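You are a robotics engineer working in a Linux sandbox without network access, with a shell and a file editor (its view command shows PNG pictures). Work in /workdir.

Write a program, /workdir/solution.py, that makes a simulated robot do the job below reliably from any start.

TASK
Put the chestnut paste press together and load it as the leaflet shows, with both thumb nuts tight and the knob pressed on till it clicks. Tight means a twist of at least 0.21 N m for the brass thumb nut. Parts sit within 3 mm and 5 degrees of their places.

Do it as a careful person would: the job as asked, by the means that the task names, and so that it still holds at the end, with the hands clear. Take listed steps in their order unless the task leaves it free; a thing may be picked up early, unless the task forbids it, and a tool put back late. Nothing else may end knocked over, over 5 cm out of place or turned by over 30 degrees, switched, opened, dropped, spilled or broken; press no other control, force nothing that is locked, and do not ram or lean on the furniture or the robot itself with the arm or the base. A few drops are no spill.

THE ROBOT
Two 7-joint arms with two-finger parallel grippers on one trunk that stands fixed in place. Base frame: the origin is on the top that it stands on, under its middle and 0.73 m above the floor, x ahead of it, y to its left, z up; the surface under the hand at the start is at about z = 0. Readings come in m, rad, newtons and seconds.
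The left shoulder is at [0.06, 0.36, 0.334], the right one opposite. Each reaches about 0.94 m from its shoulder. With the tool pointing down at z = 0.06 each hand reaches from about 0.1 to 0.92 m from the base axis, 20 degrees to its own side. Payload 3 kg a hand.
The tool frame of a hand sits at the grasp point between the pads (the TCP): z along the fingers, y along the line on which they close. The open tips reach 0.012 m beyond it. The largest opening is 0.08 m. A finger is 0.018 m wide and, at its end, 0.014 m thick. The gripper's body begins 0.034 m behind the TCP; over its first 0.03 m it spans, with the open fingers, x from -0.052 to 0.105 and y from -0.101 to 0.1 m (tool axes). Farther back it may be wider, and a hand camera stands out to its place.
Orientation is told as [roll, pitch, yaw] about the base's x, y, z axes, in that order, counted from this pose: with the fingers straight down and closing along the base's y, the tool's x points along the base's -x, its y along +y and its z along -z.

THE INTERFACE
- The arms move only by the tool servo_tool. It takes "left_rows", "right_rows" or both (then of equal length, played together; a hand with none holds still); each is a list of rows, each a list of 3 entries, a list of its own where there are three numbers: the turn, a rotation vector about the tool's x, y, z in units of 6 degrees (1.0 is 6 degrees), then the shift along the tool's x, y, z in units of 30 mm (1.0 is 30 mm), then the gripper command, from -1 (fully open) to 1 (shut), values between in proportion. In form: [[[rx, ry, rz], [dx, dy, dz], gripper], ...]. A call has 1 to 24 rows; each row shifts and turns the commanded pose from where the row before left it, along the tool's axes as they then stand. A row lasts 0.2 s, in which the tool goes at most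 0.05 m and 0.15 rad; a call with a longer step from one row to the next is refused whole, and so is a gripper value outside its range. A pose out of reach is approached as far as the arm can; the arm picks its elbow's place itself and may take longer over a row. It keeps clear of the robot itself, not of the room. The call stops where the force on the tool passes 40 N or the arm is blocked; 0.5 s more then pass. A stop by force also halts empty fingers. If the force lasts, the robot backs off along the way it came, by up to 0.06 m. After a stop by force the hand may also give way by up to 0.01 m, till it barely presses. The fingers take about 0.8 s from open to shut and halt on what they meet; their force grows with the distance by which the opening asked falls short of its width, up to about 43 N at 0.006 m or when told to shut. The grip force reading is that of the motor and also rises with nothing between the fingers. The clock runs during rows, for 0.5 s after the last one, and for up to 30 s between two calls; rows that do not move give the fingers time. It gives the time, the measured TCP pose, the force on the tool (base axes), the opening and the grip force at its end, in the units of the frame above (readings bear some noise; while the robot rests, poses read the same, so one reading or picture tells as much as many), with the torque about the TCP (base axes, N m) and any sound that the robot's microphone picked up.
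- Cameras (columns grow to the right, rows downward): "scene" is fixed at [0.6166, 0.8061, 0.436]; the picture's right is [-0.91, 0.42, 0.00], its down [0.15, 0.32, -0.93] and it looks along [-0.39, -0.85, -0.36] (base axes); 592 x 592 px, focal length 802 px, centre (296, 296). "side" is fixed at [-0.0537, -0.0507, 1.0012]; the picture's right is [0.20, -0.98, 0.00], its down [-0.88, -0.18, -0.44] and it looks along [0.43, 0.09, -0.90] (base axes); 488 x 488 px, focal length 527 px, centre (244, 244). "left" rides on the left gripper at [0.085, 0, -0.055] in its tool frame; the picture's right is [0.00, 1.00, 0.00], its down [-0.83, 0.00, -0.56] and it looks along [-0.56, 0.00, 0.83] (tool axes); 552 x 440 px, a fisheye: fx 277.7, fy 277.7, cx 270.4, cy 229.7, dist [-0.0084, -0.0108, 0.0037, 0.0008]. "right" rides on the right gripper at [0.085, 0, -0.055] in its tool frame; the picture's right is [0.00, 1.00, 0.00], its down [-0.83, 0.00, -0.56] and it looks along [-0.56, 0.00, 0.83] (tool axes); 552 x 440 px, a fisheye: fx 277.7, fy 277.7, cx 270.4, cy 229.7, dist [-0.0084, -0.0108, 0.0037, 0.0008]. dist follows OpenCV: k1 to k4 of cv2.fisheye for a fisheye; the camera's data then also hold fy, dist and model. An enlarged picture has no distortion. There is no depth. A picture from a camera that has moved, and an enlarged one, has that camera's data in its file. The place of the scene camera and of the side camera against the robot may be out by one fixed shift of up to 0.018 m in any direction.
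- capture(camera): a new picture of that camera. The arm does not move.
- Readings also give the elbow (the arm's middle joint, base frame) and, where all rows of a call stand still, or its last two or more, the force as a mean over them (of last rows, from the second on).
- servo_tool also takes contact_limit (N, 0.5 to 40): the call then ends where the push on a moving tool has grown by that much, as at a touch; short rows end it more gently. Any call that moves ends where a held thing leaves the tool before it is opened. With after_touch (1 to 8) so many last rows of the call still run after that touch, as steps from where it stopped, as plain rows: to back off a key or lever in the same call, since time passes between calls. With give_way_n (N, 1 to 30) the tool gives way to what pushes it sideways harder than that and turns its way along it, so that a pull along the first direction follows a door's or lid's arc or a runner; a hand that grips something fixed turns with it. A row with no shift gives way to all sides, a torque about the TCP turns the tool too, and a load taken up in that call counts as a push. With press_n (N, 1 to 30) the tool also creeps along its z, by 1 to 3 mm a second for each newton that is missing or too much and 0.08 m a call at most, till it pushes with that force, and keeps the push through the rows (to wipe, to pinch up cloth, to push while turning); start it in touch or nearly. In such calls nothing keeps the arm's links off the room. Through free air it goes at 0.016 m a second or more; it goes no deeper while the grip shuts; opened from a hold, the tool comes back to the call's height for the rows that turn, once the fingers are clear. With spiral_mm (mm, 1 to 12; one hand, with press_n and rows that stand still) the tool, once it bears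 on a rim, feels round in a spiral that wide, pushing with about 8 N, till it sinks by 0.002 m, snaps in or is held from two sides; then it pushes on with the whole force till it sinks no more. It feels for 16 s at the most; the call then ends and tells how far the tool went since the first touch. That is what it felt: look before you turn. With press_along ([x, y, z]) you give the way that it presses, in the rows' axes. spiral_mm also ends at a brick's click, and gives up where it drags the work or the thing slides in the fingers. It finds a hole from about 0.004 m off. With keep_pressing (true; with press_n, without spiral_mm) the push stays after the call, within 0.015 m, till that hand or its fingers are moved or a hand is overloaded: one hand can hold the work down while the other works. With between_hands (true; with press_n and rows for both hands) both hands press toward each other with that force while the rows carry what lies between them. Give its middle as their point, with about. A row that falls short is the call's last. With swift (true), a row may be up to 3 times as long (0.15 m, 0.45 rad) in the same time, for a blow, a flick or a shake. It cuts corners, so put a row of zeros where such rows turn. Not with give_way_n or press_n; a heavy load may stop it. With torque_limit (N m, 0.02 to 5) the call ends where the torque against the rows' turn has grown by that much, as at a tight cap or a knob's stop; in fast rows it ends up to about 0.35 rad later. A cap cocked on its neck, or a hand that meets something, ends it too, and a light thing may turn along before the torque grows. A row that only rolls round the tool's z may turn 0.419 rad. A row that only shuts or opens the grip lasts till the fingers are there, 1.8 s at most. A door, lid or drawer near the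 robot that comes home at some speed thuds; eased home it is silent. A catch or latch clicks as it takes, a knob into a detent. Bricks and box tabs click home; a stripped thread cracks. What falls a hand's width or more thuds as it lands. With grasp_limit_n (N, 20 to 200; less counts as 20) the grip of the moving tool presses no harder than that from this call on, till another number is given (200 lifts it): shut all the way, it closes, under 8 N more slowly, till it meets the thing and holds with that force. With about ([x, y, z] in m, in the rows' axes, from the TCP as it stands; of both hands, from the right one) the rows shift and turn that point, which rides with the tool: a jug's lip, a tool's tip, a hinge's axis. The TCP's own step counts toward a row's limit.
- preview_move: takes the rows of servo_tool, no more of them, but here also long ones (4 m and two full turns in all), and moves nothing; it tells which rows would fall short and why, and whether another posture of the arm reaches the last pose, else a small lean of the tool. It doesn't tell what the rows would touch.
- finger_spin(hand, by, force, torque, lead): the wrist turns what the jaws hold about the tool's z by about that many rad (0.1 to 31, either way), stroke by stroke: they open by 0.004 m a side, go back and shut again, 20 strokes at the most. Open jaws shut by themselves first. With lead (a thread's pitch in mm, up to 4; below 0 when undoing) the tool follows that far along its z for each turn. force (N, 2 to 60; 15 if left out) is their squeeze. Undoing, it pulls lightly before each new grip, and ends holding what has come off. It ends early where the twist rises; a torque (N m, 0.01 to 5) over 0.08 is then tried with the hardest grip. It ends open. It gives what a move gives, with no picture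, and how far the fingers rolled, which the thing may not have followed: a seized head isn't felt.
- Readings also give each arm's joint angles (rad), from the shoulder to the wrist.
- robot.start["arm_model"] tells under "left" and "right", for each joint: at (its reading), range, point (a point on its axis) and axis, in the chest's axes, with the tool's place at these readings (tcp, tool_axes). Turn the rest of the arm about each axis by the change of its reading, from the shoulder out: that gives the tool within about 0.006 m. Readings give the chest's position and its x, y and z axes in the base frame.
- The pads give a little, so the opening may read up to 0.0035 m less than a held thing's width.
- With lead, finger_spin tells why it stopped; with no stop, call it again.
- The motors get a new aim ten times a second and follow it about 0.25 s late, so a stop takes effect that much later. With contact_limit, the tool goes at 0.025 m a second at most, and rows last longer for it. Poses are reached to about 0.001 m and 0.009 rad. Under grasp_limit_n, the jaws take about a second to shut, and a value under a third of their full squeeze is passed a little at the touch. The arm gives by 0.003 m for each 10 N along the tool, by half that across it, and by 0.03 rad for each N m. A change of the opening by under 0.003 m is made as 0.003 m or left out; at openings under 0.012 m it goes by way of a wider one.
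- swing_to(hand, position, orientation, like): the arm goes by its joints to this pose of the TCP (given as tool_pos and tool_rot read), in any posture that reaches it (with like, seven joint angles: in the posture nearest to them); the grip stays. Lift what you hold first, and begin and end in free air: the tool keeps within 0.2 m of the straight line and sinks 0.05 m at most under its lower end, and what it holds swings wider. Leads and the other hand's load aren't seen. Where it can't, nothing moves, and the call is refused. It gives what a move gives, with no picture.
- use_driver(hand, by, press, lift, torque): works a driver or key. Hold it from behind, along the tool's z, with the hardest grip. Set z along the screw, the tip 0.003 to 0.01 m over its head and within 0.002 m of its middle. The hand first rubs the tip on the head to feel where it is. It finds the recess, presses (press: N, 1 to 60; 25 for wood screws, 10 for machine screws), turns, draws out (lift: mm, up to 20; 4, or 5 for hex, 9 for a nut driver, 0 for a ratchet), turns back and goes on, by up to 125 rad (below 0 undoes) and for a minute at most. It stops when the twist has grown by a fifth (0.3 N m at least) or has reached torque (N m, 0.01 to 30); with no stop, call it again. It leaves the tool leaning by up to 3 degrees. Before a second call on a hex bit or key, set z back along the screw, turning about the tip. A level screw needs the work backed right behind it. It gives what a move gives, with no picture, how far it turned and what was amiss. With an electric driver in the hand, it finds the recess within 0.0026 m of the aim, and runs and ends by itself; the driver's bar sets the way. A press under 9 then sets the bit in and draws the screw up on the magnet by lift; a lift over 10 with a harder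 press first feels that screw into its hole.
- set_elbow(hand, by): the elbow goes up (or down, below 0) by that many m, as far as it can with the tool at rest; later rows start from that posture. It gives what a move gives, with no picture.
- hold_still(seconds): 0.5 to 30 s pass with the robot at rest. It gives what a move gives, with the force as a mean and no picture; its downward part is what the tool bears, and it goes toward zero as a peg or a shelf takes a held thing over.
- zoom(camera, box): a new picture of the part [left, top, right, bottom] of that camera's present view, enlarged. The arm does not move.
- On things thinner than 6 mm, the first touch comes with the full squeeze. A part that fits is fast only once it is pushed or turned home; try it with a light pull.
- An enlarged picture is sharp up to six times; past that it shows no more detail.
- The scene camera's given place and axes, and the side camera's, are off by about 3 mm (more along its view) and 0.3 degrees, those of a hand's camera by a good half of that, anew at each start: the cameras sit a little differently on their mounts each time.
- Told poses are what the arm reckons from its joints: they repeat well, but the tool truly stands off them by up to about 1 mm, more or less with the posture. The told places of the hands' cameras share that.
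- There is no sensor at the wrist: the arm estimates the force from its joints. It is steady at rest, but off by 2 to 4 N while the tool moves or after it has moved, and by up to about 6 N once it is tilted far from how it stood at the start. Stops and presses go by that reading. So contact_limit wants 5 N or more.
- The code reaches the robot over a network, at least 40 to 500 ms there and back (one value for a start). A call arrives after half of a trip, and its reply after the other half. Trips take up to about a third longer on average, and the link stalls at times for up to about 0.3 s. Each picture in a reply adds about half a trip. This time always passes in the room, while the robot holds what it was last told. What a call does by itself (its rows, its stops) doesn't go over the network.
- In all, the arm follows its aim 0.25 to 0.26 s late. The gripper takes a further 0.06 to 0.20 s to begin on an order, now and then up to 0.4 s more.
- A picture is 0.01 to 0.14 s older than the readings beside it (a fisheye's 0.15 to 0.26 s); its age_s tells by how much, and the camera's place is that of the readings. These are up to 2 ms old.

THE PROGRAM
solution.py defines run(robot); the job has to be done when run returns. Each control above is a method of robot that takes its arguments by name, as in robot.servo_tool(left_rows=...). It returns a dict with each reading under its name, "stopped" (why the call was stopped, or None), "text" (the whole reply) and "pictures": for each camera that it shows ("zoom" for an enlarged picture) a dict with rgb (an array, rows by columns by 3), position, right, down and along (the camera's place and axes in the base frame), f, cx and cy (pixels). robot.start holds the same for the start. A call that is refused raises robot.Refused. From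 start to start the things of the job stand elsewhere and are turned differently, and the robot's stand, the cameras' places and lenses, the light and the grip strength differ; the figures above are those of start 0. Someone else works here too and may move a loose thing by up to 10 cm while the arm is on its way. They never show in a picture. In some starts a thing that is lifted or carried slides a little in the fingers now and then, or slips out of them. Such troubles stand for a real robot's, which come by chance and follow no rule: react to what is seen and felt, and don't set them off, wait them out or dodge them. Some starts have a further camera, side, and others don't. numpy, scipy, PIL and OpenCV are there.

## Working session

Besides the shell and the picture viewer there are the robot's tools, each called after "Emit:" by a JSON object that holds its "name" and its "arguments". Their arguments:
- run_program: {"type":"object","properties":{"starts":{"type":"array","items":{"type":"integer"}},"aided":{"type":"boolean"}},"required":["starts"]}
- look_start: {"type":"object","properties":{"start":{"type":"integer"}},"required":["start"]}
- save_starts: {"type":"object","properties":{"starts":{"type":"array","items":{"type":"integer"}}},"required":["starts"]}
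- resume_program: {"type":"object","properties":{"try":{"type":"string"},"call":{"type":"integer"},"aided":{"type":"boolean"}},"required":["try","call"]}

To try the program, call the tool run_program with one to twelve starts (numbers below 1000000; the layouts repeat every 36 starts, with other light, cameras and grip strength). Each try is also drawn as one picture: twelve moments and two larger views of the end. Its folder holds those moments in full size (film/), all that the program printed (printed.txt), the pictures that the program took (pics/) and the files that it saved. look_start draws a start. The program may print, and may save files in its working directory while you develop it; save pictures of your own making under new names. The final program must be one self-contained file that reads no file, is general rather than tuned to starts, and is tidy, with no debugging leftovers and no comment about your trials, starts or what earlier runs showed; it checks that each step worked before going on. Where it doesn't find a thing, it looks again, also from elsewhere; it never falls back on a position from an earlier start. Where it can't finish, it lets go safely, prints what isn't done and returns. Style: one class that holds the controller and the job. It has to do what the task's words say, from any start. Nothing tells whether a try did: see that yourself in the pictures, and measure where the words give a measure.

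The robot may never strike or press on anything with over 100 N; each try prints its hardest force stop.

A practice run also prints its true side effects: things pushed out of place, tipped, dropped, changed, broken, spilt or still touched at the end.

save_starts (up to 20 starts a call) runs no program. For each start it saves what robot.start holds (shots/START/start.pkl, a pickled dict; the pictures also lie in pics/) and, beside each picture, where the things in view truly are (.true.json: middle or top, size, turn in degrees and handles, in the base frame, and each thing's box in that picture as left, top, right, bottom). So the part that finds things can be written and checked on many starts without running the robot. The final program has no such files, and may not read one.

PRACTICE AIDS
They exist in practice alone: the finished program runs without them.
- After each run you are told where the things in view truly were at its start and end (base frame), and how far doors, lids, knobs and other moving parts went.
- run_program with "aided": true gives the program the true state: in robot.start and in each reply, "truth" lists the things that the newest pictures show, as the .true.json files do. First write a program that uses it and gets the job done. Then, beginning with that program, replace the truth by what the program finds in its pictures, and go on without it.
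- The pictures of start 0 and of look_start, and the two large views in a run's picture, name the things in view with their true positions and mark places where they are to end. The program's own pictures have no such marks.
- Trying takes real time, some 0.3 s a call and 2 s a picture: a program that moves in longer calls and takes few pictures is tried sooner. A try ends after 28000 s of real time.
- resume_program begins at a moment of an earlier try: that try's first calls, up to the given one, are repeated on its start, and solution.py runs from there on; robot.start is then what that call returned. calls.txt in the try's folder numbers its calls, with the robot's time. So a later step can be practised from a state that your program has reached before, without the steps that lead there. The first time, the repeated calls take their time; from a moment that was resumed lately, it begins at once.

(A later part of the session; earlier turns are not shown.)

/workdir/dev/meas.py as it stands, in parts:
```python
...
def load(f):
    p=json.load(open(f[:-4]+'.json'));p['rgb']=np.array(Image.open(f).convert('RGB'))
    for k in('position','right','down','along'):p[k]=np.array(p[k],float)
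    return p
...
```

View /workdir/pics/a.png

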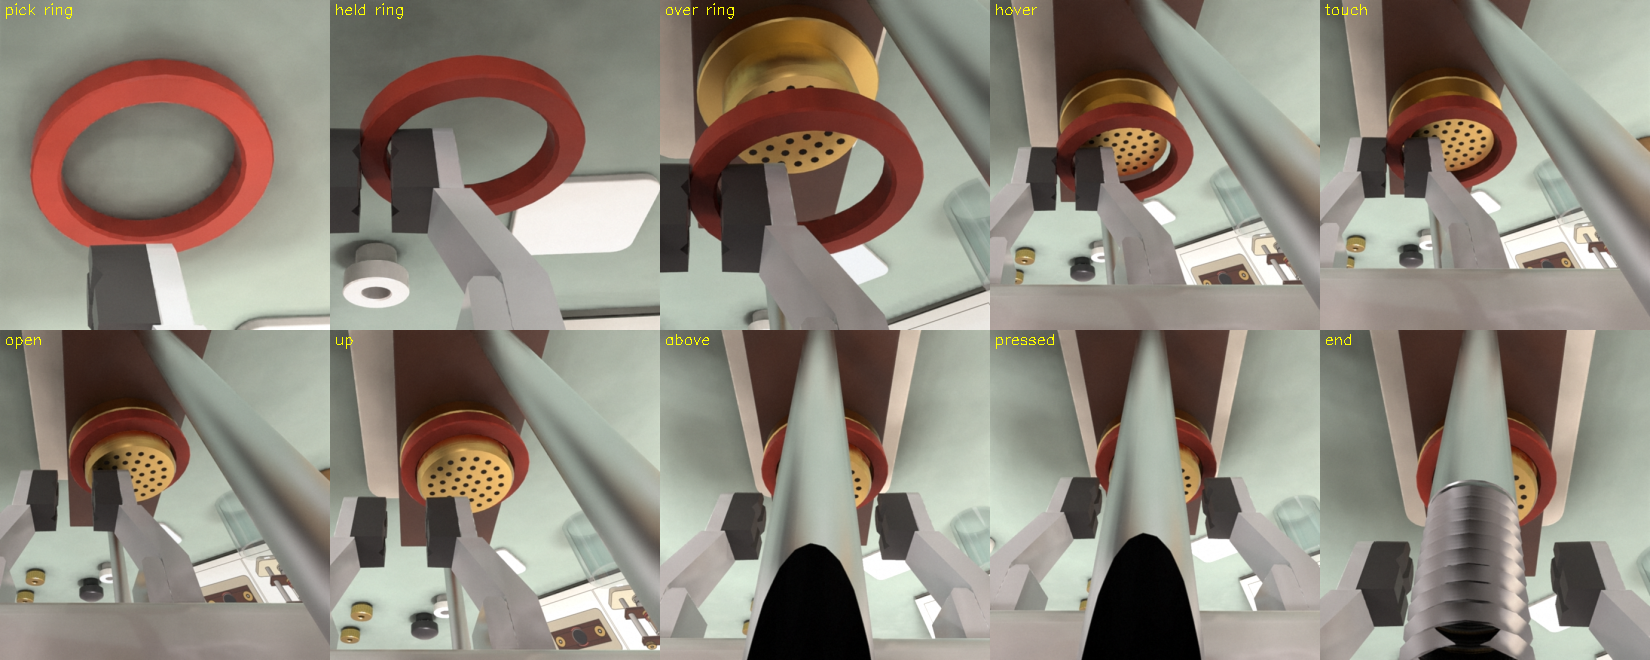

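```bash
cd /workdir && ls runs | tr '\n' ' '; cat dev/base.py dev/meas.py; python3 - <<'E'
import pickle,numpy as np
V=pickle.load(open('runs/008_start3/views.pkl','rb'))
for k,h,p,r in V: print(k,h,p['rgb'].shape,{a:(np.round(b,3).tolist() if not isinstance(b,str) else b) for a,b in p.items() if a in('position','f','cx','cy','along')})
print(V[0][2].keys(),V[1][2].keys(), V[0][3].keys())
E
```

```text
002_start0 003_start0 004_start0 005_start0 006_start0 007_start0 008_start0 008_start1 008_start10 008_start11 008_start2 008_start3 008_start4 008_start5 008_start6 008_start7 008_start8 008_start9 009_start0 010_start0 011_start0 012_start0 013_start0 014_start0 015_start0 016_start0 017_start0 018_start0 019_start0 020_start0 021_start0 022_start0 import numpy as np, cv2, os, pickle, time
from scipy.spatial.transform import Rotation as Rot
R0=np.diag([-1.,1.,-1.])
def rpy2R(r): return Rot.from_euler('xyz',r).as_matrix()@R0
def R2rpy(R): return Rot.from_matrix(R@R0).as_euler('xyz')
def Rz(a): return Rot.from_rotvec([0,0,a]).as_matrix()
def Ry(a): return Rot.from_rotvec([0,a,0]).as_matrix()
def Rx(a): return Rot.from_rotvec([a,0,0]).as_matrix()
D=np.pi/180
def tool(yaw,tilt=0,roll=0): return Rz(yaw*D)@Ry(tilt*D)@Rx(roll*D)@R0
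CAMP=np.array([0.085,0,-0.055])
def project(pic,P):
    P=np.atleast_2d(P)-np.array(pic['position'])
    x=P@np.array(pic['right']);y=P@np.array(pic['down']);z=P@np.array(pic['along'])
    if pic.get('model')=='fisheye':
        r=np.hypot(x,y)+1e-12;th=np.arctan2(r,z);k=pic['dist']
        td=th*(1+k[0]*th**2+k[1]*th**4+k[2]*th**6+k[3]*th**8)
        return np.c_[pic['f']*td*x/r+pic['cx'],pic['fy']*td*y/r+pic['cy']]
    return np.c_[pic['f']*x/z+pic['cx'],pic['f']*y/z+pic['cy']]
class X:
    def __init__(s,robot):
        s.robot=robot;s.r=robot.start;s.g={h:1-2*s.r[h+'_opening']/0.08 for h in('left','right')}
        s.truth={}
        s.cam={}
        s.upd(robot.start)
    def upd(s,r):
        if 'left_tool_pos' in r: s.r=r
        for t in r.get('truth',[]) or []:
            s.truth.setdefault(t['name'],[])
            s.truth[t['name']]=[u for u in s.truth[t['name']] if np.linalg.norm(np.array(u['centre'])-t['centre'])>0.02]+[t]
        for k,p in (r.get('pictures') or {}).items(): s.cam[k]=p
        return r
    def pose(s,h): return np.array(s.r[h+'_tool_pos']),rpy2R(s.r[h+'_tool_rot'])
    def rows(s,h,p,R,step=0.04,ang=0.14,frm=None):
        p0,Ra=frm or s.pose(h)
        rv=Rot.from_matrix(Ra.T@R).as_rotvec()
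        n=max(1,int(np.ceil(max(np.linalg.norm(p-p0)/step,np.linalg.norm(rv)/ang))))
        out=[];Rc=Ra
        for i in range(n):
            out.append([list(rv/n/(6*D)),list(Rc.T@(p-p0)/n/0.03),float(np.clip(s.g[h],-1,1))])
            Rc=Rc@Rot.from_rotvec(rv/n).as_matrix()
        return out
    def move(s,h,p,R=None,step=0.04,**kw):
        p=np.array(p,float)
        if R is None: R=s.pose(h)[1]
        rows=s.rows(h,p,R,step)
        for i in range(0,len(rows),24):
            r=s.upd(s.robot.servo_tool(**{h+'_rows':rows[i:i+24]},**kw))
            if r['stopped']: break
        q,Q=s.pose(h)
        print(h,'move',np.round(p,4),'err mm',np.round((q-p)*1000,1),'rot',np.round(Rot.from_matrix(Q@R.T).as_rotvec(),4),'F',r[h+'_contact_force'],r['stopped'],list(r.get('pictures',{})),'t',r['t'])
        return r
    def grip(s,h,w,**kw):
        s.g[h]=1-2*w/0.08
        r=s.upd(s.robot.servo_tool(**{h+'_rows':[[[0,0,0],[0,0,0],s.g[h]]]},**kw))
        print(h,'grip',w,r[h+'_opening'],r[h+'_gripper_force'],r[h+'_contact_force'],r['stopped'])
        return r
    def nominal(s,h):
        p,R=s.pose(h);c=dict(s.robot.start['pictures'][h]) if h in s.robot.start.get('pictures',{}) else dict(f=277.7,fy=277.7,cx=270.4,cy=229.7,dist=[0,0,0,0],model='fisheye')
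        a=34.2*D
        c.update(position=p+R@CAMP,right=R[:,1],down=R@[-np.cos(a),0,-np.sin(a)],along=R@[-np.sin(a),0,np.cos(a)])
        return c
    def zoom(s,cam,P,rad):
        c=s.nominal(cam) if cam in('left','right') else s.cam[cam]
        u=project(c,P)[0];w=c['f']*rad/np.linalg.norm(np.array(P)-c['position'])
        box=[float(u[0]-w),float(u[1]-w),float(u[0]+w),float(u[1]+w)]
        H,W=c['rgb'].shape[:2];box=[float(np.clip(b,0,m)) for b,m in zip(box,(W,H,W,H))]
        r=s.robot.zoom(camera=cam,box=box);s.upd(r)
        p=r['pictures']['zoom']
        print('zoom',cam,np.round(box),p['rgb'].shape,p['f'],p['cx'],p['cy'],p['along'],r['text'])
        return p
    def view(s,h,P,yaw,tilt,dist,off=0):
        R=tool(yaw,tilt);a=(34.2+off)*D
        d=R@[-np.sin(a),0,np.cos(a)]
        return s.move(h,np.array(P)-d*dist-R@CAMP,R)
import sys,json,pickle,glob
sys.path.insert(0,'/workdir/dev')
from base import *
from PIL import Image
def load(f):
    p=json.load(open(f[:-4]+'.json'));p['rgb']=np.array(Image.open(f).convert('RGB'))
    for k in('position','right','down','along'):p[k]=np.array(p[k],float)
    return p
def lathe_pts(prof,cam,off=(0,0),n=72):
    """prof closed polygon (mm); cam in part frame mm"""
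    P=[];T=[];a=np.linspace(0,2*np.pi,n,endpoint=False)+.01
    for r,z in prof:
        if r<=0: continue
        P.append(np.c_[r*np.cos(a),r*np.sin(a),0*a+z]);T.append(np.c_[-np.sin(a),np.cos(a),0*a])
    c=cam-np.r_[off,0];ph=np.arctan2(c[1],c[0]);d=np.hypot(c[0],c[1])
    for (r0,z0),(r1,z1) in zip(prof,prof[1:]):
        if z1-z0>3 and r0>0:
            k=(r1-r0)/(z1-z0);cs=np.clip((r0+k*(c[2]-z0))/d,-1,1);t=np.linspace(.1,.9,16)
            for sg in(-1,1):
                b=ph+sg*np.arccos(cs);A=np.array([r0*np.cos(b),r0*np.sin(b),z0]);B=np.array([r1*np.cos(b),r1*np.sin(b),z1])
                P.append(A+t[:,None]*(B-A));T.append(np.tile((B-A)/np.linalg.norm(B-A),(len(t),1)))
    return np.vstack(P)+np.r_[off,0],np.vstack(T)
def lathe_in(prof,Q,off=(0,0)):
    pr=np.array(prof,float);m=np.zeros((2000,400),np.uint8)
    cv2.fillPoly(m,[np.round(pr*10+[0,10]).astype(np.int32)],1);m=cv2.erode(m,np.ones((5,5),np.uint8))
    i=np.clip((Q[...,2]*10+10).round().astype(int),0,1999);j=np.clip((np.hypot(Q[...,0]-off[0],Q[...,1]-off[1])*10).round().astype(int),0,399)
    return m[i,j]>0
def box_pts(a,b,zs,rc=0):
    P=[];T=[];t=np.linspace(-1,1,30)*.95
    for z in zs:
        for s in(-1,1):
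            P.append(np.c_[t*(a-rc),0*t+s*b,0*t+z]);T.append(np.tile([1.,0,0],(30,1)))
            P.append(np.c_[0*t+s*a,t*(b-rc),0*t+z]);T.append(np.tile([0,1.,0],(30,1)))
    return np.vstack(P),np.vstack(T)
def visible(P,cam,inside):
    d=cam-P;d/=np.linalg.norm(d,axis=1)[:,None];s=np.r_[np.arange(.4,8,.3),np.arange(8,200,1.)]
    return ~inside(P[:,None]+s[None,:,None]*d[:,None]).any(1)
def profiles(img,u,n,L):
    s=np.arange(-L-2,L+2.01,.5);t=np.c_[-n[:,1],n[:,0]];acc=0
    for k in(-2,0,2):
        q=(u[:,None]+s[None,:,None]*n[:,None]+k*t[:,None]).astype(np.float32)-.5
        acc=acc+cv2.remap(img,q[...,0],q[...,1],cv2.INTER_LINEAR,borderMode=cv2.BORDER_REPLICATE)/3
    g=np.linalg.norm(acc[:,4:]-acc[:,:-4],axis=2)/2
    return s[2:-2],g
def fitdims(build,par,free,views,sig=(14,10,7,5,4,3,2,2,1.5,1.5,1.5),out=None,camsig=None):
    """views: (pic,centre(m),yaw). per view: 3 translation + yaw"""
    par=dict(par);X=np.r_[[par[k] for k in free],np.zeros(4*len(views))];X0=X.copy();nf=len(free)
    imgs=[cv2.GaussianBlur(v[0]['rgb'].astype(np.float32),(0,0),.8) for v in views]
    def geo(X,i,vis=False):
        pr=dict(par);pr.update(zip(free,X[:nf]));pic,c,yaw=views[i];e=X[nf+4*i:nf+4*i+4]
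        R=Rz((yaw+e[3])*D);c=np.array(c)+e[:3]/1000;cam=R.T@(pic['position']-c)*1000
        P,T,ins=build(pr,cam)
        u=project(pic,P@R.T/1000+c)
        if not vis: return u
        t=project(pic,(P+.05*T)@R.T/1000+c)-u;t/=np.linalg.norm(t,axis=1)[:,None]+1e-12
        H,W=pic['rgb'].shape[:2]
        ok=visible(P,cam,ins)&(u>4).all(1)&(u[:,0]<W-4)&(u[:,1]<H-4)
        return u,np.c_[-t[:,1],t[:,0]],ok
    for i in range(len(views)):  # coarse shift
        u,n,ok=geo(X,i,True);u,n=u[ok],n[ok];im=cv2.GaussianBlur(imgs[i],(0,0),1.5)
        gx=cv2.Sobel(im,-1,1,0)/8;gy=cv2.Sobel(im,-1,0,1)/8;H,W=im.shape[:2];best=(-1,0)
        for dx in range(-110,111,3):
            for dy in range(-110,111,3):
                q=(u+[dx,dy]).astype(int);m=(q[:,0]>=0)&(q[:,0]<W)&(q[:,1]>=0)&(q[:,1]<H);q=q[m]
                g=np.linalg.norm(gx[q[:,1],q[:,0]]*n[m,:1]+gy[q[:,1],q[:,0]]*n[m,1:],axis=1);sc=(g/(g+3)).sum()
                if sc>best[0]:best=(sc,(dx,dy))
        pic,c,_=views[i];k=(np.array(c)-pic['position'])@pic['along']/pic['f']*1000
        X[nf+4*i:nf+4*i+3]=k*(best[1][0]*pic['right']+best[1][1]*pic['down'])
    for it,sg in enumerate(sig):
        A=[];b=[];dbg=[]
        for i in range(len(views)):
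            u,n,ok=geo(X,i,True);J=np.zeros((ok.sum(),len(X)))
            for j in list(range(nf))+list(range(nf+4*i,nf+4*i+4)):
                Y=X.copy();Y[j]+=.01;J[:,j]=((geo(Y,i)-u)[ok]*n[ok]).sum(1)/.01
            s,g=profiles(imgs[i],u[ok],n[ok],3*sg)
            pk=np.zeros_like(g,bool);pk[:,1:-1]=(g[:,1:-1]>=g[:,:-2])&(g[:,1:-1]>g[:,2:])
            sc=pk*g/(g+4)*np.exp(-s**2/2/sg**2);j=np.clip(sc.argmax(1),1,len(s)-2);r=np.arange(len(j))
            den=g[r,j-1]-2*g[r,j]+g[r,j+1];e=s[j]+np.clip(.25*(g[r,j-1]-g[r,j+1])/np.minimum(den,-1e-6),-.25,.25)
            w=sc[r,j]/ (1+(e/sg)**2)/sg
            A.append(J*w[:,None]);b.append(e*w);dbg.append((u[ok],n[ok],e,w))
        pw=np.r_[np.full(nf,.5),np.tile([.3,.3,.3,.3],len(views))]
        if camsig: pw[nf:]=np.tile([1/camsig]*3+[.3],len(views))
        A=np.vstack(A+[np.diag(pw)]);b=np.r_[np.concatenate(b),pw*(X0-X)]
        X=X+np.linalg.lstsq(A,b,rcond=None)[0]
    print({k:round(float(v),2) for k,v in zip(free,X)},'\n   ',X[nf:].reshape(-1,4).round(2).tolist())
    ims=[]
    for i in range(len(views)):
        u,n,ok=geo(X,i,True);im=cv2.resize(views[i][0]['rgb'],None,fx=2,fy=2,interpolation=cv2.INTER_CUBIC)
        for q in u[ok]: cv2.circle(im,(int(q[0]*2*16-8),int(q[1]*2*16-8)),20,(255,0,255),-1,cv2.LINE_AA,4)
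        ims.append(im)
    return dict(zip(free,X)),ims
def sheet(ims,out,size=660,cols=3):
    W=np.zeros(((len(ims)+cols-1)//cols*size,cols*size,3),np.uint8)
    for i,m in enumerate(ims):
        k=size/max(m.shape[:2]);m=cv2.resize(m,None,fx=k,fy=k,interpolation=cv2.INTER_AREA)[:size,:size]
        W[i//cols*size:i//cols*size+m.shape[0],i%cols*size:i%cols*size+m.shape[1]]=m
    Image.fromarray(W).save(out)
def L(fn):
    def build(p,cam):
        prof=fn(type('P',(),p));P,T=lathe_pts(prof,cam);return P,T,lambda Q:lathe_in(prof,Q)
    return build
fish left (440, 552, 3) {'position': [0.22, 0.139, 0.45], 'along': [0.213, 0.003, -0.977], 'f': 277.7, 'cx': 270.4, 'cy': 229.7}
zoom left (552, 552, 3) {'position': [0.22, 0.139, 0.45], 'along': [0.213, 0.003, -0.977], 'f': 346.0, 'cx': 276.8, 'cy': 403.3}
open left (552, 552, 3) {'position': [0.22, 0.139, 0.45], 'along': [0.213, 0.003, -0.977], 'f': 354.0, 'cx': 276.7, 'cy': 102.9}
near left (552, 552, 3) {'position': [0.22, 0.139, 0.45], 'along': [0.213, 0.003, -0.977], 'f': 922.6, 'cx': 277.3, 'cy': -136.1}
fish left (440, 552, 3) {'position': [0.45, 0.179, 0.451], 'along': [0.21, 0.004, -0.978], 'f': 277.7, 'cx': 270.4, 'cy': 229.7}
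zoom left (552, 552, 3) {'position': [0.45, 0.179, 0.451], 'along': [0.21, 0.004, -0.978], 'f': 346.0, 'cx': 276.8, 'cy': 403.3}
fish left (440, 552, 3) {'position': [0.359, 0.519, 0.45], 'along': [0.215, 0.002, -0.976], 'f': 277.7, 'cx': 270.4, 'cy': 229.7}
zoom left (552, 552, 3) {'position': [0.359, 0.519, 0.45], 'along': [0.215, 0.002, -0.977], 'f': 346.0, 'cx': 276.8, 'cy': 403.3}
fish right (440, 552, 3) {'position': [0.22, -0.14, 0.45], 'along': [0.211, -0.003, -0.978], 'f': 277.7, 'cx': 270.4, 'cy': 229.7}
zoom right (552, 552, 3) {'position': [0.22, -0.14, 0.45], 'along': [0.211, -0.003, -0.978], 'f': 346.0, 'cx': 276.8, 'cy': 403.3}
open right (552, 552, 3) {'position': [0.22, -0.141, 0.45], 'along': [0.211, -0.003, -0.978], 'f': 354.0, 'cx': 276.7, 'cy': 102.9}
near right (552, 552, 3) {'position': [0.22, -0.14, 0.45], 'along': [0.211, -0.003, -0.978], 'f': 922.6, 'cx': 277.3, 'cy': -136.1}
fish right (440, 552, 3) {'position': [0.45, -0.181, 0.45], 'along': [0.214, 0.002, -0.977], 'f': 277.7, 'cx': 270.4, 'cy': 229.7}
zoom right (552, 552, 3) {'position': [0.45, -0.18, 0.45], 'along': [0.214, 0.001, -0.977], 'f': 346.0, 'cx': 276.8, 'cy': 403.3}
fish right (440, 552, 3) {'position': [0.361, -0.481, 0.45], 'along': [0.21, -0.0, -0.978], 'f': 277.7, 'cx': 270.4, 'cy': 229.7}
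zoom right (552, 552, 3) {'position': [0.361, -0.481, 0.45], 'along': [0.21, -0.001, -0.978], 'f': 346.0, 'cx': 276.8, 'cy': 403.3}
dict_keys(['position', 'right', 'down', 'along', 'f', 'cx', 'cy', 'fy', 'dist', 'model', 'age_s', 'rgb']) dict_keys(['position', 'right', 'down', 'along', 'f', 'cx', 'cy', 'age_s', 'rgb']) dict_keys(['stopped', 'text', 't', 'left_tool_pos', 'left_tool_rot', 'left_contact_force', 'left_wrist_torque', 'left_opening', 'left_gripper_force', 'left_joint angles', 'left_elbow', 'right_tool_pos', 'right_tool_rot', 'right_contact_force', 'right_wrist_torque', 'right_opening', 'right_gripper_force', 'right_joint angles', 'right_elbow', 'chest position', 'chest axes', 'truth', 'pictures'])
```

```bash
cd /workdir && cat > dev/v1.py <<'E'
import pickle,sys,numpy as np,cv2
from PIL import Image
rows=[]
for st in sys.argv[2:]:
    V=pickle.load(open(f'runs/008_start{st}/views.pkl','rb'))
    ims=[cv2.resize(p['rgb'],(552,552)) if k=='zoom' else np.pad(p['rgb'],((56,56),(0,0),(0,0))) for k,h,p,r in V if k==sys.argv[1]]
    rows+= [np.hstack(ims[:3]),np.hstack(ims[3:])]
Image.fromarray(np.vstack(rows)).save('pics/a.png')
E
python3 dev/v1.py zoom 3; cp pics/a.png pics/b.png; python3 dev/v1.py fish 3
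```

```text
(no output)
```

View /workdir/pics/b.png

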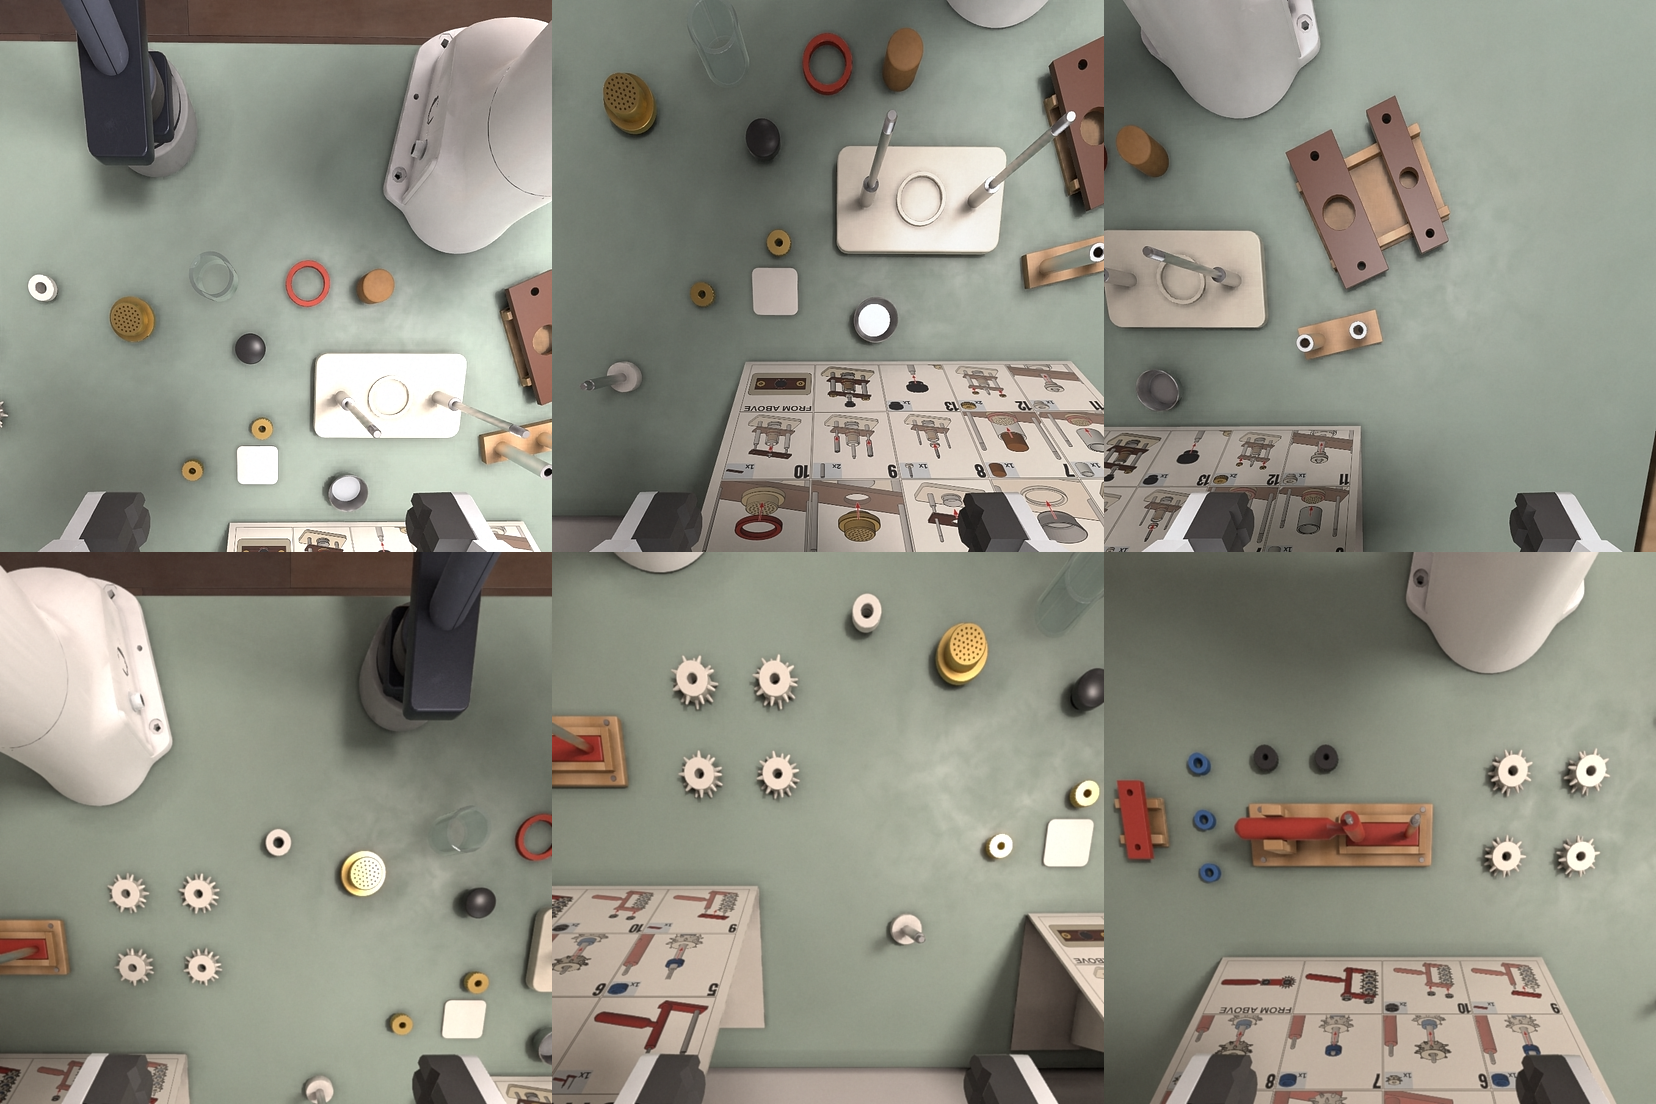

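View /workdir/pics/a.png

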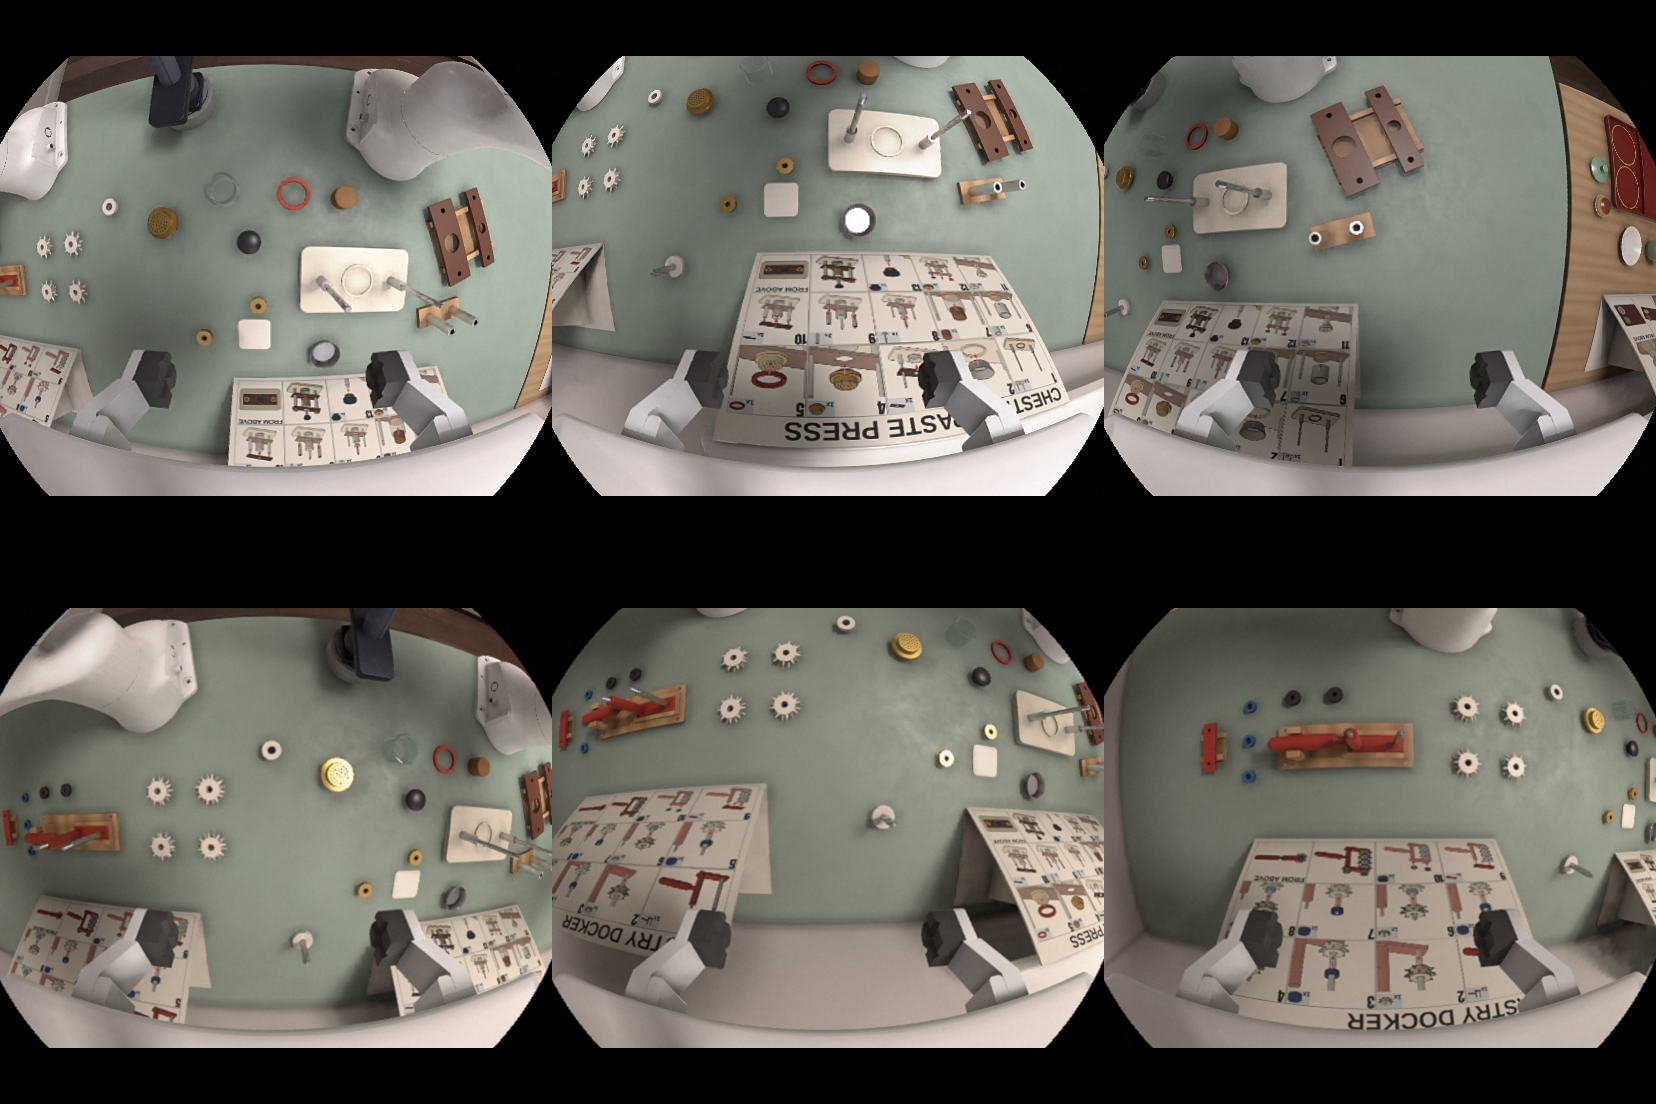

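```bash
cd /workdir && python3 - <<'E'
import pickle,numpy as np,cv2
from PIL import Image
V=pickle.load(open('runs/008_start3/views.pkl','rb'))
a=[(k,p,r,h) for k,h,p,r in V if k in('open','near')]
for k,p,r,h in a:print(k,h,r[h+'_opening'])
S=pickle.load(open('runs/020_start0/shots.pkl','rb'))
o=cv2.resize(a[0][1]['rgb'][130:400,:276],None,fx=3,fy=3,interpolation=cv2.INTER_CUBIC)[:810,:810]
n=cv2.resize(a[1][1]['rgb'],(810,810),interpolation=cv2.INTER_CUBIC)
Image.fromarray(np.hstack([o,n])).save('pics/a.png')
for st in range(12):
    V=pickle.load(open(f'runs/008_start{st}/views.pkl','rb'))
    print(st,[(r[h+'_opening']) for k,h,p,r in V if k in('open','near')],[np.median(p['rgb'].reshape(-1,3),0).astype(int).tolist() for k,h,p,r in V if k=='zoom'][::2],[(p['f'],p['fy'],p['cx'],p['cy']) for k,h,p,r in V if k=='fish'][::3])
E
```

```text
open left 0.08
near left 0.0198
open right 0.08
near right 0.0201
0 [0.08, 0.0205, 0.08, 0.0203] [[161, 164, 154], [177, 170, 148], [139, 138, 126]] [(277.7, 277.7, 270.4, 229.7), (277.7, 277.7, 270.4, 229.7)]
1 [0.08, 0.0203, 0.08, 0.0202] [[188, 193, 173], [203, 192, 164], [160, 162, 145]] [(277.7, 277.7, 270.4, 229.7), (277.7, 277.7, 270.4, 229.7)]
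2 [0.08, 0.02, 0.08, 0.02] [[144, 142, 126], [161, 148, 124], [115, 118, 107]] [(277.7, 277.7, 270.4, 229.7), (277.7, 277.7, 270.4, 229.7)]
3 [0.08, 0.0198, 0.08, 0.0201] [[152, 157, 146], [152, 155, 144], [150, 153, 137]] [(277.7, 277.7, 270.4, 229.7), (277.7, 277.7, 270.4, 229.7)]
4 [0.0799, 0.0198, 0.0799, 0.0202] [[157, 165, 155], [149, 153, 134], [150, 156, 146]] [(277.7, 277.7, 270.4, 229.7), (277.7, 277.7, 270.4, 229.7)]
5 [0.0799, 0.02, 0.0799, 0.02] [[182, 192, 185], [187, 184, 160], [147, 154, 144]] [(277.7, 277.7, 270.4, 229.7), (277.7, 277.7, 270.4, 229.7)]
6 [0.0799, 0.0197, 0.0799, 0.0199] [[132, 148, 144], [149, 162, 158], [112, 121, 114]] [(277.7, 277.7, 270.4, 229.7), (277.7, 277.7, 270.4, 229.7)]
7 [0.0799, 0.0195, 0.0799, 0.0201] [[180, 180, 168], [199, 191, 172], [167, 168, 157]] [(277.7, 277.7, 270.4, 229.7), (277.7, 277.7, 270.4, 229.7)]
8 [0.0799, 0.0201, 0.0799, 0.0201] [[147, 147, 136], [177, 170, 158], [130, 137, 125]] [(277.7, 277.7, 270.4, 229.7), (277.7, 277.7, 270.4, 229.7)]
9 [0.0799, 0.0203, 0.0799, 0.0203] [[150, 160, 153], [165, 167, 156], [143, 149, 141]] [(277.7, 277.7, 270.4, 229.7), (277.7, 277.7, 270.4, 229.7)]
10 [0.0801, 0.0201, 0.0801, 0.0195] [[135, 142, 130], [160, 165, 145], [129, 135, 127]] [(277.7, 277.7, 270.4, 229.7), (277.7, 277.7, 270.4, 229.7)]
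11 [0.08, 0.0195, 0.08, 0.0202] [[149, 152, 137], [177, 177, 159], [126, 130, 115]] [(277.7, 277.7, 270.4, 229.7), (277.7, 277.7, 270.4, 229.7)]
```

View /workdir/pics/a.png

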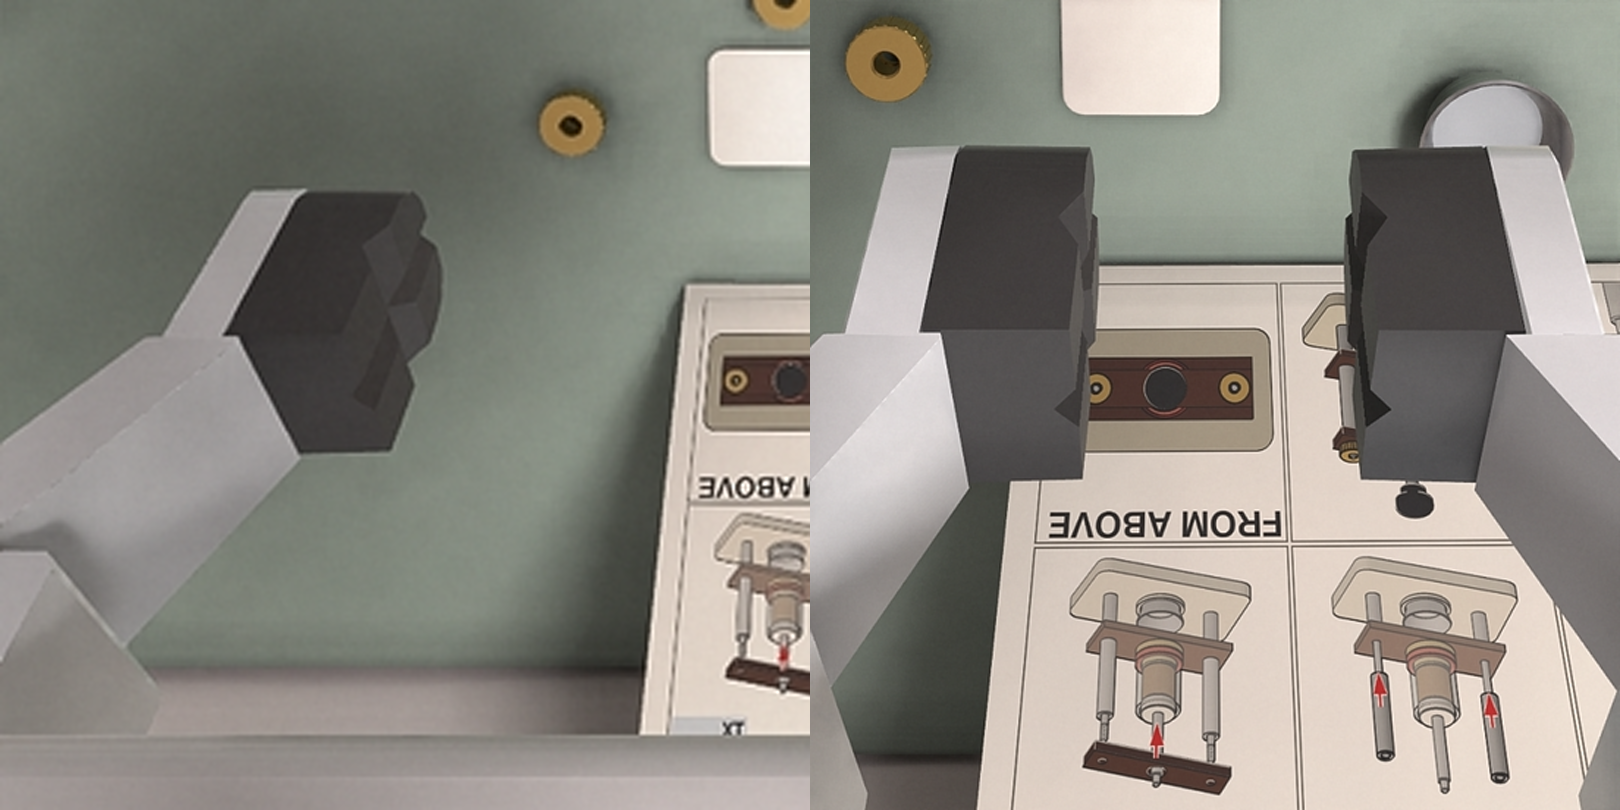

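```bash
cd /workdir && python3 - <<'E'
import pickle,numpy as np,json,glob
from scipy.spatial.transform import Rotation as R
np.set_printoptions(suppress=True,precision=4,linewidth=160)
for st in (0,1,2,5,9,13,17):
    s=pickle.load(open(f'shots/{st}/start.pkl','rb'))
    for h in('left','right'):
        p=s['pictures'][h];T=R.from_euler('xyz',s[h+'_tool_rot']).as_matrix()@np.diag([-1,1,-1.])
        print(st,h,np.array(s[h+'_tool_pos']),np.array(s[h+'_tool_rot']),T.T@(np.array(p['position'])-s[h+'_tool_pos'])*1000,T.T@p['along'],T.T@p['right'],p['position'])
V=pickle.load(open('runs/008_start3/views.pkl','rb'))
seen={}
for k,h,p,r in V:
    for t in r['truth']:seen[t['name']]=t
for n,t in seen.items():print(t)
print(V[1][2]['position'],V[1][2]['along'],V[1][3]['left_tool_pos'],V[1][3]['left_tool_rot'],V[0][2]['position'])
E
```

```text
0 left [0.4487 0.2751 0.3499] [0. 0. 0.] [ 85.6  -0.6 -55.5] [-0.5616 -0.0004  0.8274] [-0.0008  1.     -0.0001] [0.3631 0.2745 0.4054]
0 right [ 0.6483 -0.2237  0.3284] [-0.002 -0.002 -0.002] [ 84.5881  -1.0797 -55.1672] [-0.5618  0.0007  0.8273] [-0.0003  1.     -0.001 ] [ 0.5636 -0.2245  0.3834]
1 left [0.5448 0.1292 0.2467] [0. 0. 0.] [ 85.9  -0.7 -55.4] [-0.5619  0.0018  0.8273] [ 0.0005  1.     -0.0018] [0.4589 0.1285 0.3021]
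1 right [ 0.5393 -0.3124  0.3107] [0. 0. 0.] [ 84.7  -0.8 -55.2] [-0.5617  0.0022  0.8274] [ 0.0004  1.     -0.0023] [ 0.4546 -0.3132  0.3659]
2 left [0.6413 0.2443 0.2819] [0. 0. 0.] [ 85.8  -1.  -55.3] [-0.5615 -0.0001  0.8275] [0.0013 1.     0.001 ] [0.5555 0.2433 0.3372]
2 right [ 0.5044 -0.1701  0.3065] [0. 0. 0.] [ 84.7  -0.8 -55.4] [-0.5616 -0.0002  0.8274] [0.0021 1.     0.0017] [ 0.4197 -0.1709  0.3619]
5 left [0.5799 0.0327 0.2648] [ 0.     0.    -0.002] [ 85.7986  -0.7716 -55.2   ] [-0.5635  0.0017  0.8261] [ 0.0005  1.     -0.0017] [0.4941 0.0321 0.32  ]
5 right [ 0.5496 -0.3762  0.3057] [ 0.002 -0.002 -0.003] [ 84.4879  -0.7437 -55.0707] [-0.5628  0.001   0.8265] [ 0.0007  1.     -0.0009] [ 0.465  -0.3768  0.3606]
9 left [0.4441 0.2897 0.3494] [ 0.    -0.007 -0.002] [ 85.9123  -1.0726 -55.4027] [-0.5611  0.0009  0.8277] [ 0.0011  1.     -0.0004] [0.3578 0.2888 0.4042]
9 right [ 0.5813 -0.0524  0.3159] [ 0.     0.    -0.002] [ 84.7986  -0.7696 -55.6   ] [-0.5615  0.0009  0.8275] [ 0.0011  1.     -0.0004] [ 0.4965 -0.053   0.3715]
13 left [0.4368 0.5099 0.3254] [ 0.     0.    -0.002] [ 85.499  -0.571 -55.2  ] [-0.5636  0.0004  0.8261] [0.002  1.     0.0008] [0.3513 0.5095 0.3806]
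13 right [0.5572 0.0534 0.3007] [0.    0.    0.002] [ 84.6016  -0.7308 -55.1   ] [-0.5637 -0.0012  0.826 ] [-0.0004  1.      0.0013] [0.4726 0.0525 0.3558]
17 left [0.6956 0.0512 0.2911] [0. 0. 0.] [ 86.1  -0.7 -55.3] [-0.5631  0.0002  0.8264] [-0.0017  1.     -0.0014] [0.6095 0.0505 0.3464]
17 right [ 0.4927 -0.3573  0.2586] [0. 0. 0.] [ 84.7  -0.6 -55.4] [-0.5632  0.0003  0.8263] [-0.0014  1.     -0.0013] [ 0.408  -0.3579  0.314 ]
{'name': 'press base', 'centre': [0.307, 0.286, 0.089], 'size': [0.19, 0.11, 0.178], 'yaw': -90.0, 'tilt': 0, 'foot_top_z': [0.0, 0.178]}
{'name': 'catch cup', 'centre': [0.44, 0.239, 0.01], 'size': [0.054, 0.053, 0.021], 'yaw': 69.0, 'tilt': 0, 'foot_top_z': [0.0, 0.021]}
{'name': 'barrel shelf', 'centre': [0.234, 0.473, 0.019], 'size': [0.156, 0.056, 0.008], 'yaw': 24.0, 'tilt': 0, 'foot_top_z': [0.015, 0.023]}
{'name': 'perforated die', 'centre': [0.211, -0.037, 0.015], 'size': [0.054, 0.054, 0.03], 'yaw': 131.0, 'tilt': 0, 'foot_top_z': [0.0, 0.03]}
{'name': 'red seal ring', 'centre': [0.168, 0.179, 0.004], 'size': [0.054, 0.054, 0.007], 'yaw': 25.0, 'tilt': 0, 'foot_top_z': [0.0, 0.007]}
{'name': 'clear barrel', 'centre': [0.164, 0.068, 0.025], 'size': [0.049, 0.049, 0.05], 'yaw': -136.0, 'tilt': 0, 'foot_top_z': [0.0, 0.05]}
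{'name': 'chestnut paste roll', 'centre': [0.173, 0.258, 0.018], 'size': [0.037, 0.037, 0.035], 'yaw': 111.0, 'tilt': 0, 'foot_top_z': [0.0, 0.035]}
{'name': 'piston', 'centre': [0.513, -0.081, 0.043], 'size': [0.039, 0.039, 0.085], 'yaw': -125.0, 'tilt': 0, 'foot_top_z': [0.0, 0.085]}
{'name': 'long sleeve', 'centre': [0.377, 0.444, 0.053], 'size': [0.018, 0.018, 0.082], 'yaw': -76.0, 'tilt': 0, 'foot_top_z': [0.012, 0.094]}
{'name': 'top bar', 'centre': [0.199, 0.552, 0.02], 'size': [0.156, 0.034, 0.01], 'yaw': 24.0, 'tilt': 0, 'foot_top_z': [0.015, 0.025]}
{'name': 'guide bush', 'centre': [0.175, -0.141, 0.009], 'size': [0.03, 0.03, 0.018], 'yaw': -163.0, 'tilt': 0, 'foot_top_z': [0.0, 0.018]}
{'name': 'brass thumb nut', 'centre': [0.351, 0.122, 0.007], 'size': [0.028, 0.028, 0.014], 'yaw': 90.0, 'tilt': 0, 'foot_top_z': [0.0, 0.014]}
{'name': 'round knob', 'centre': [0.246, 0.108, 0.013], 'size': [0.038, 0.038, 0.025], 'yaw': 63.0, 'tilt': 0, 'foot_top_z': [0.0, 0.025]}
{'name': 'paste board', 'centre': [0.406, 0.115, 0.002], 'size': [0.056, 0.056, 0.004], 'yaw': -90.0, 'tilt': 0, 'foot_top_z': [0.0, 0.004]}
{'name': 'press leaflet', 'centre': [0.588, 0.286, 0.133], 'size': [0.42, 0.193, 0.265], 'yaw': -90.0, 'tilt': 0, 'foot_top_z': [0.0, 0.265]}
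{'name': 'peg block', 'centre': [0.37, 0.471, 0.015], 'size': [0.1, 0.04, 0.03], 'yaw': -76.0, 'tilt': 0, 'foot_top_z': [0.0, 0.03]}
{'name': 'spiked wheel', 'centre': [0.331, -0.24, 0.008], 'size': [0.05, 0.05, 0.016], 'yaw': -57.0, 'tilt': 0, 'foot_top_z': [0.0, 0.016]}
{'name': 'docker leaflet', 'centre': [0.555, -0.48, 0.133], 'size': [0.42, 0.193, 0.265], 'yaw': -90.0, 'tilt': 0, 'foot_top_z': [0.0, 0.265]}
[0.2197 0.1387 0.4502] [ 0.2127  0.0026 -0.9771] [0.2781, 0.1395, 0.3666] [0.005, 0.384, 0.003] [0.2195 0.1386 0.4501]
```

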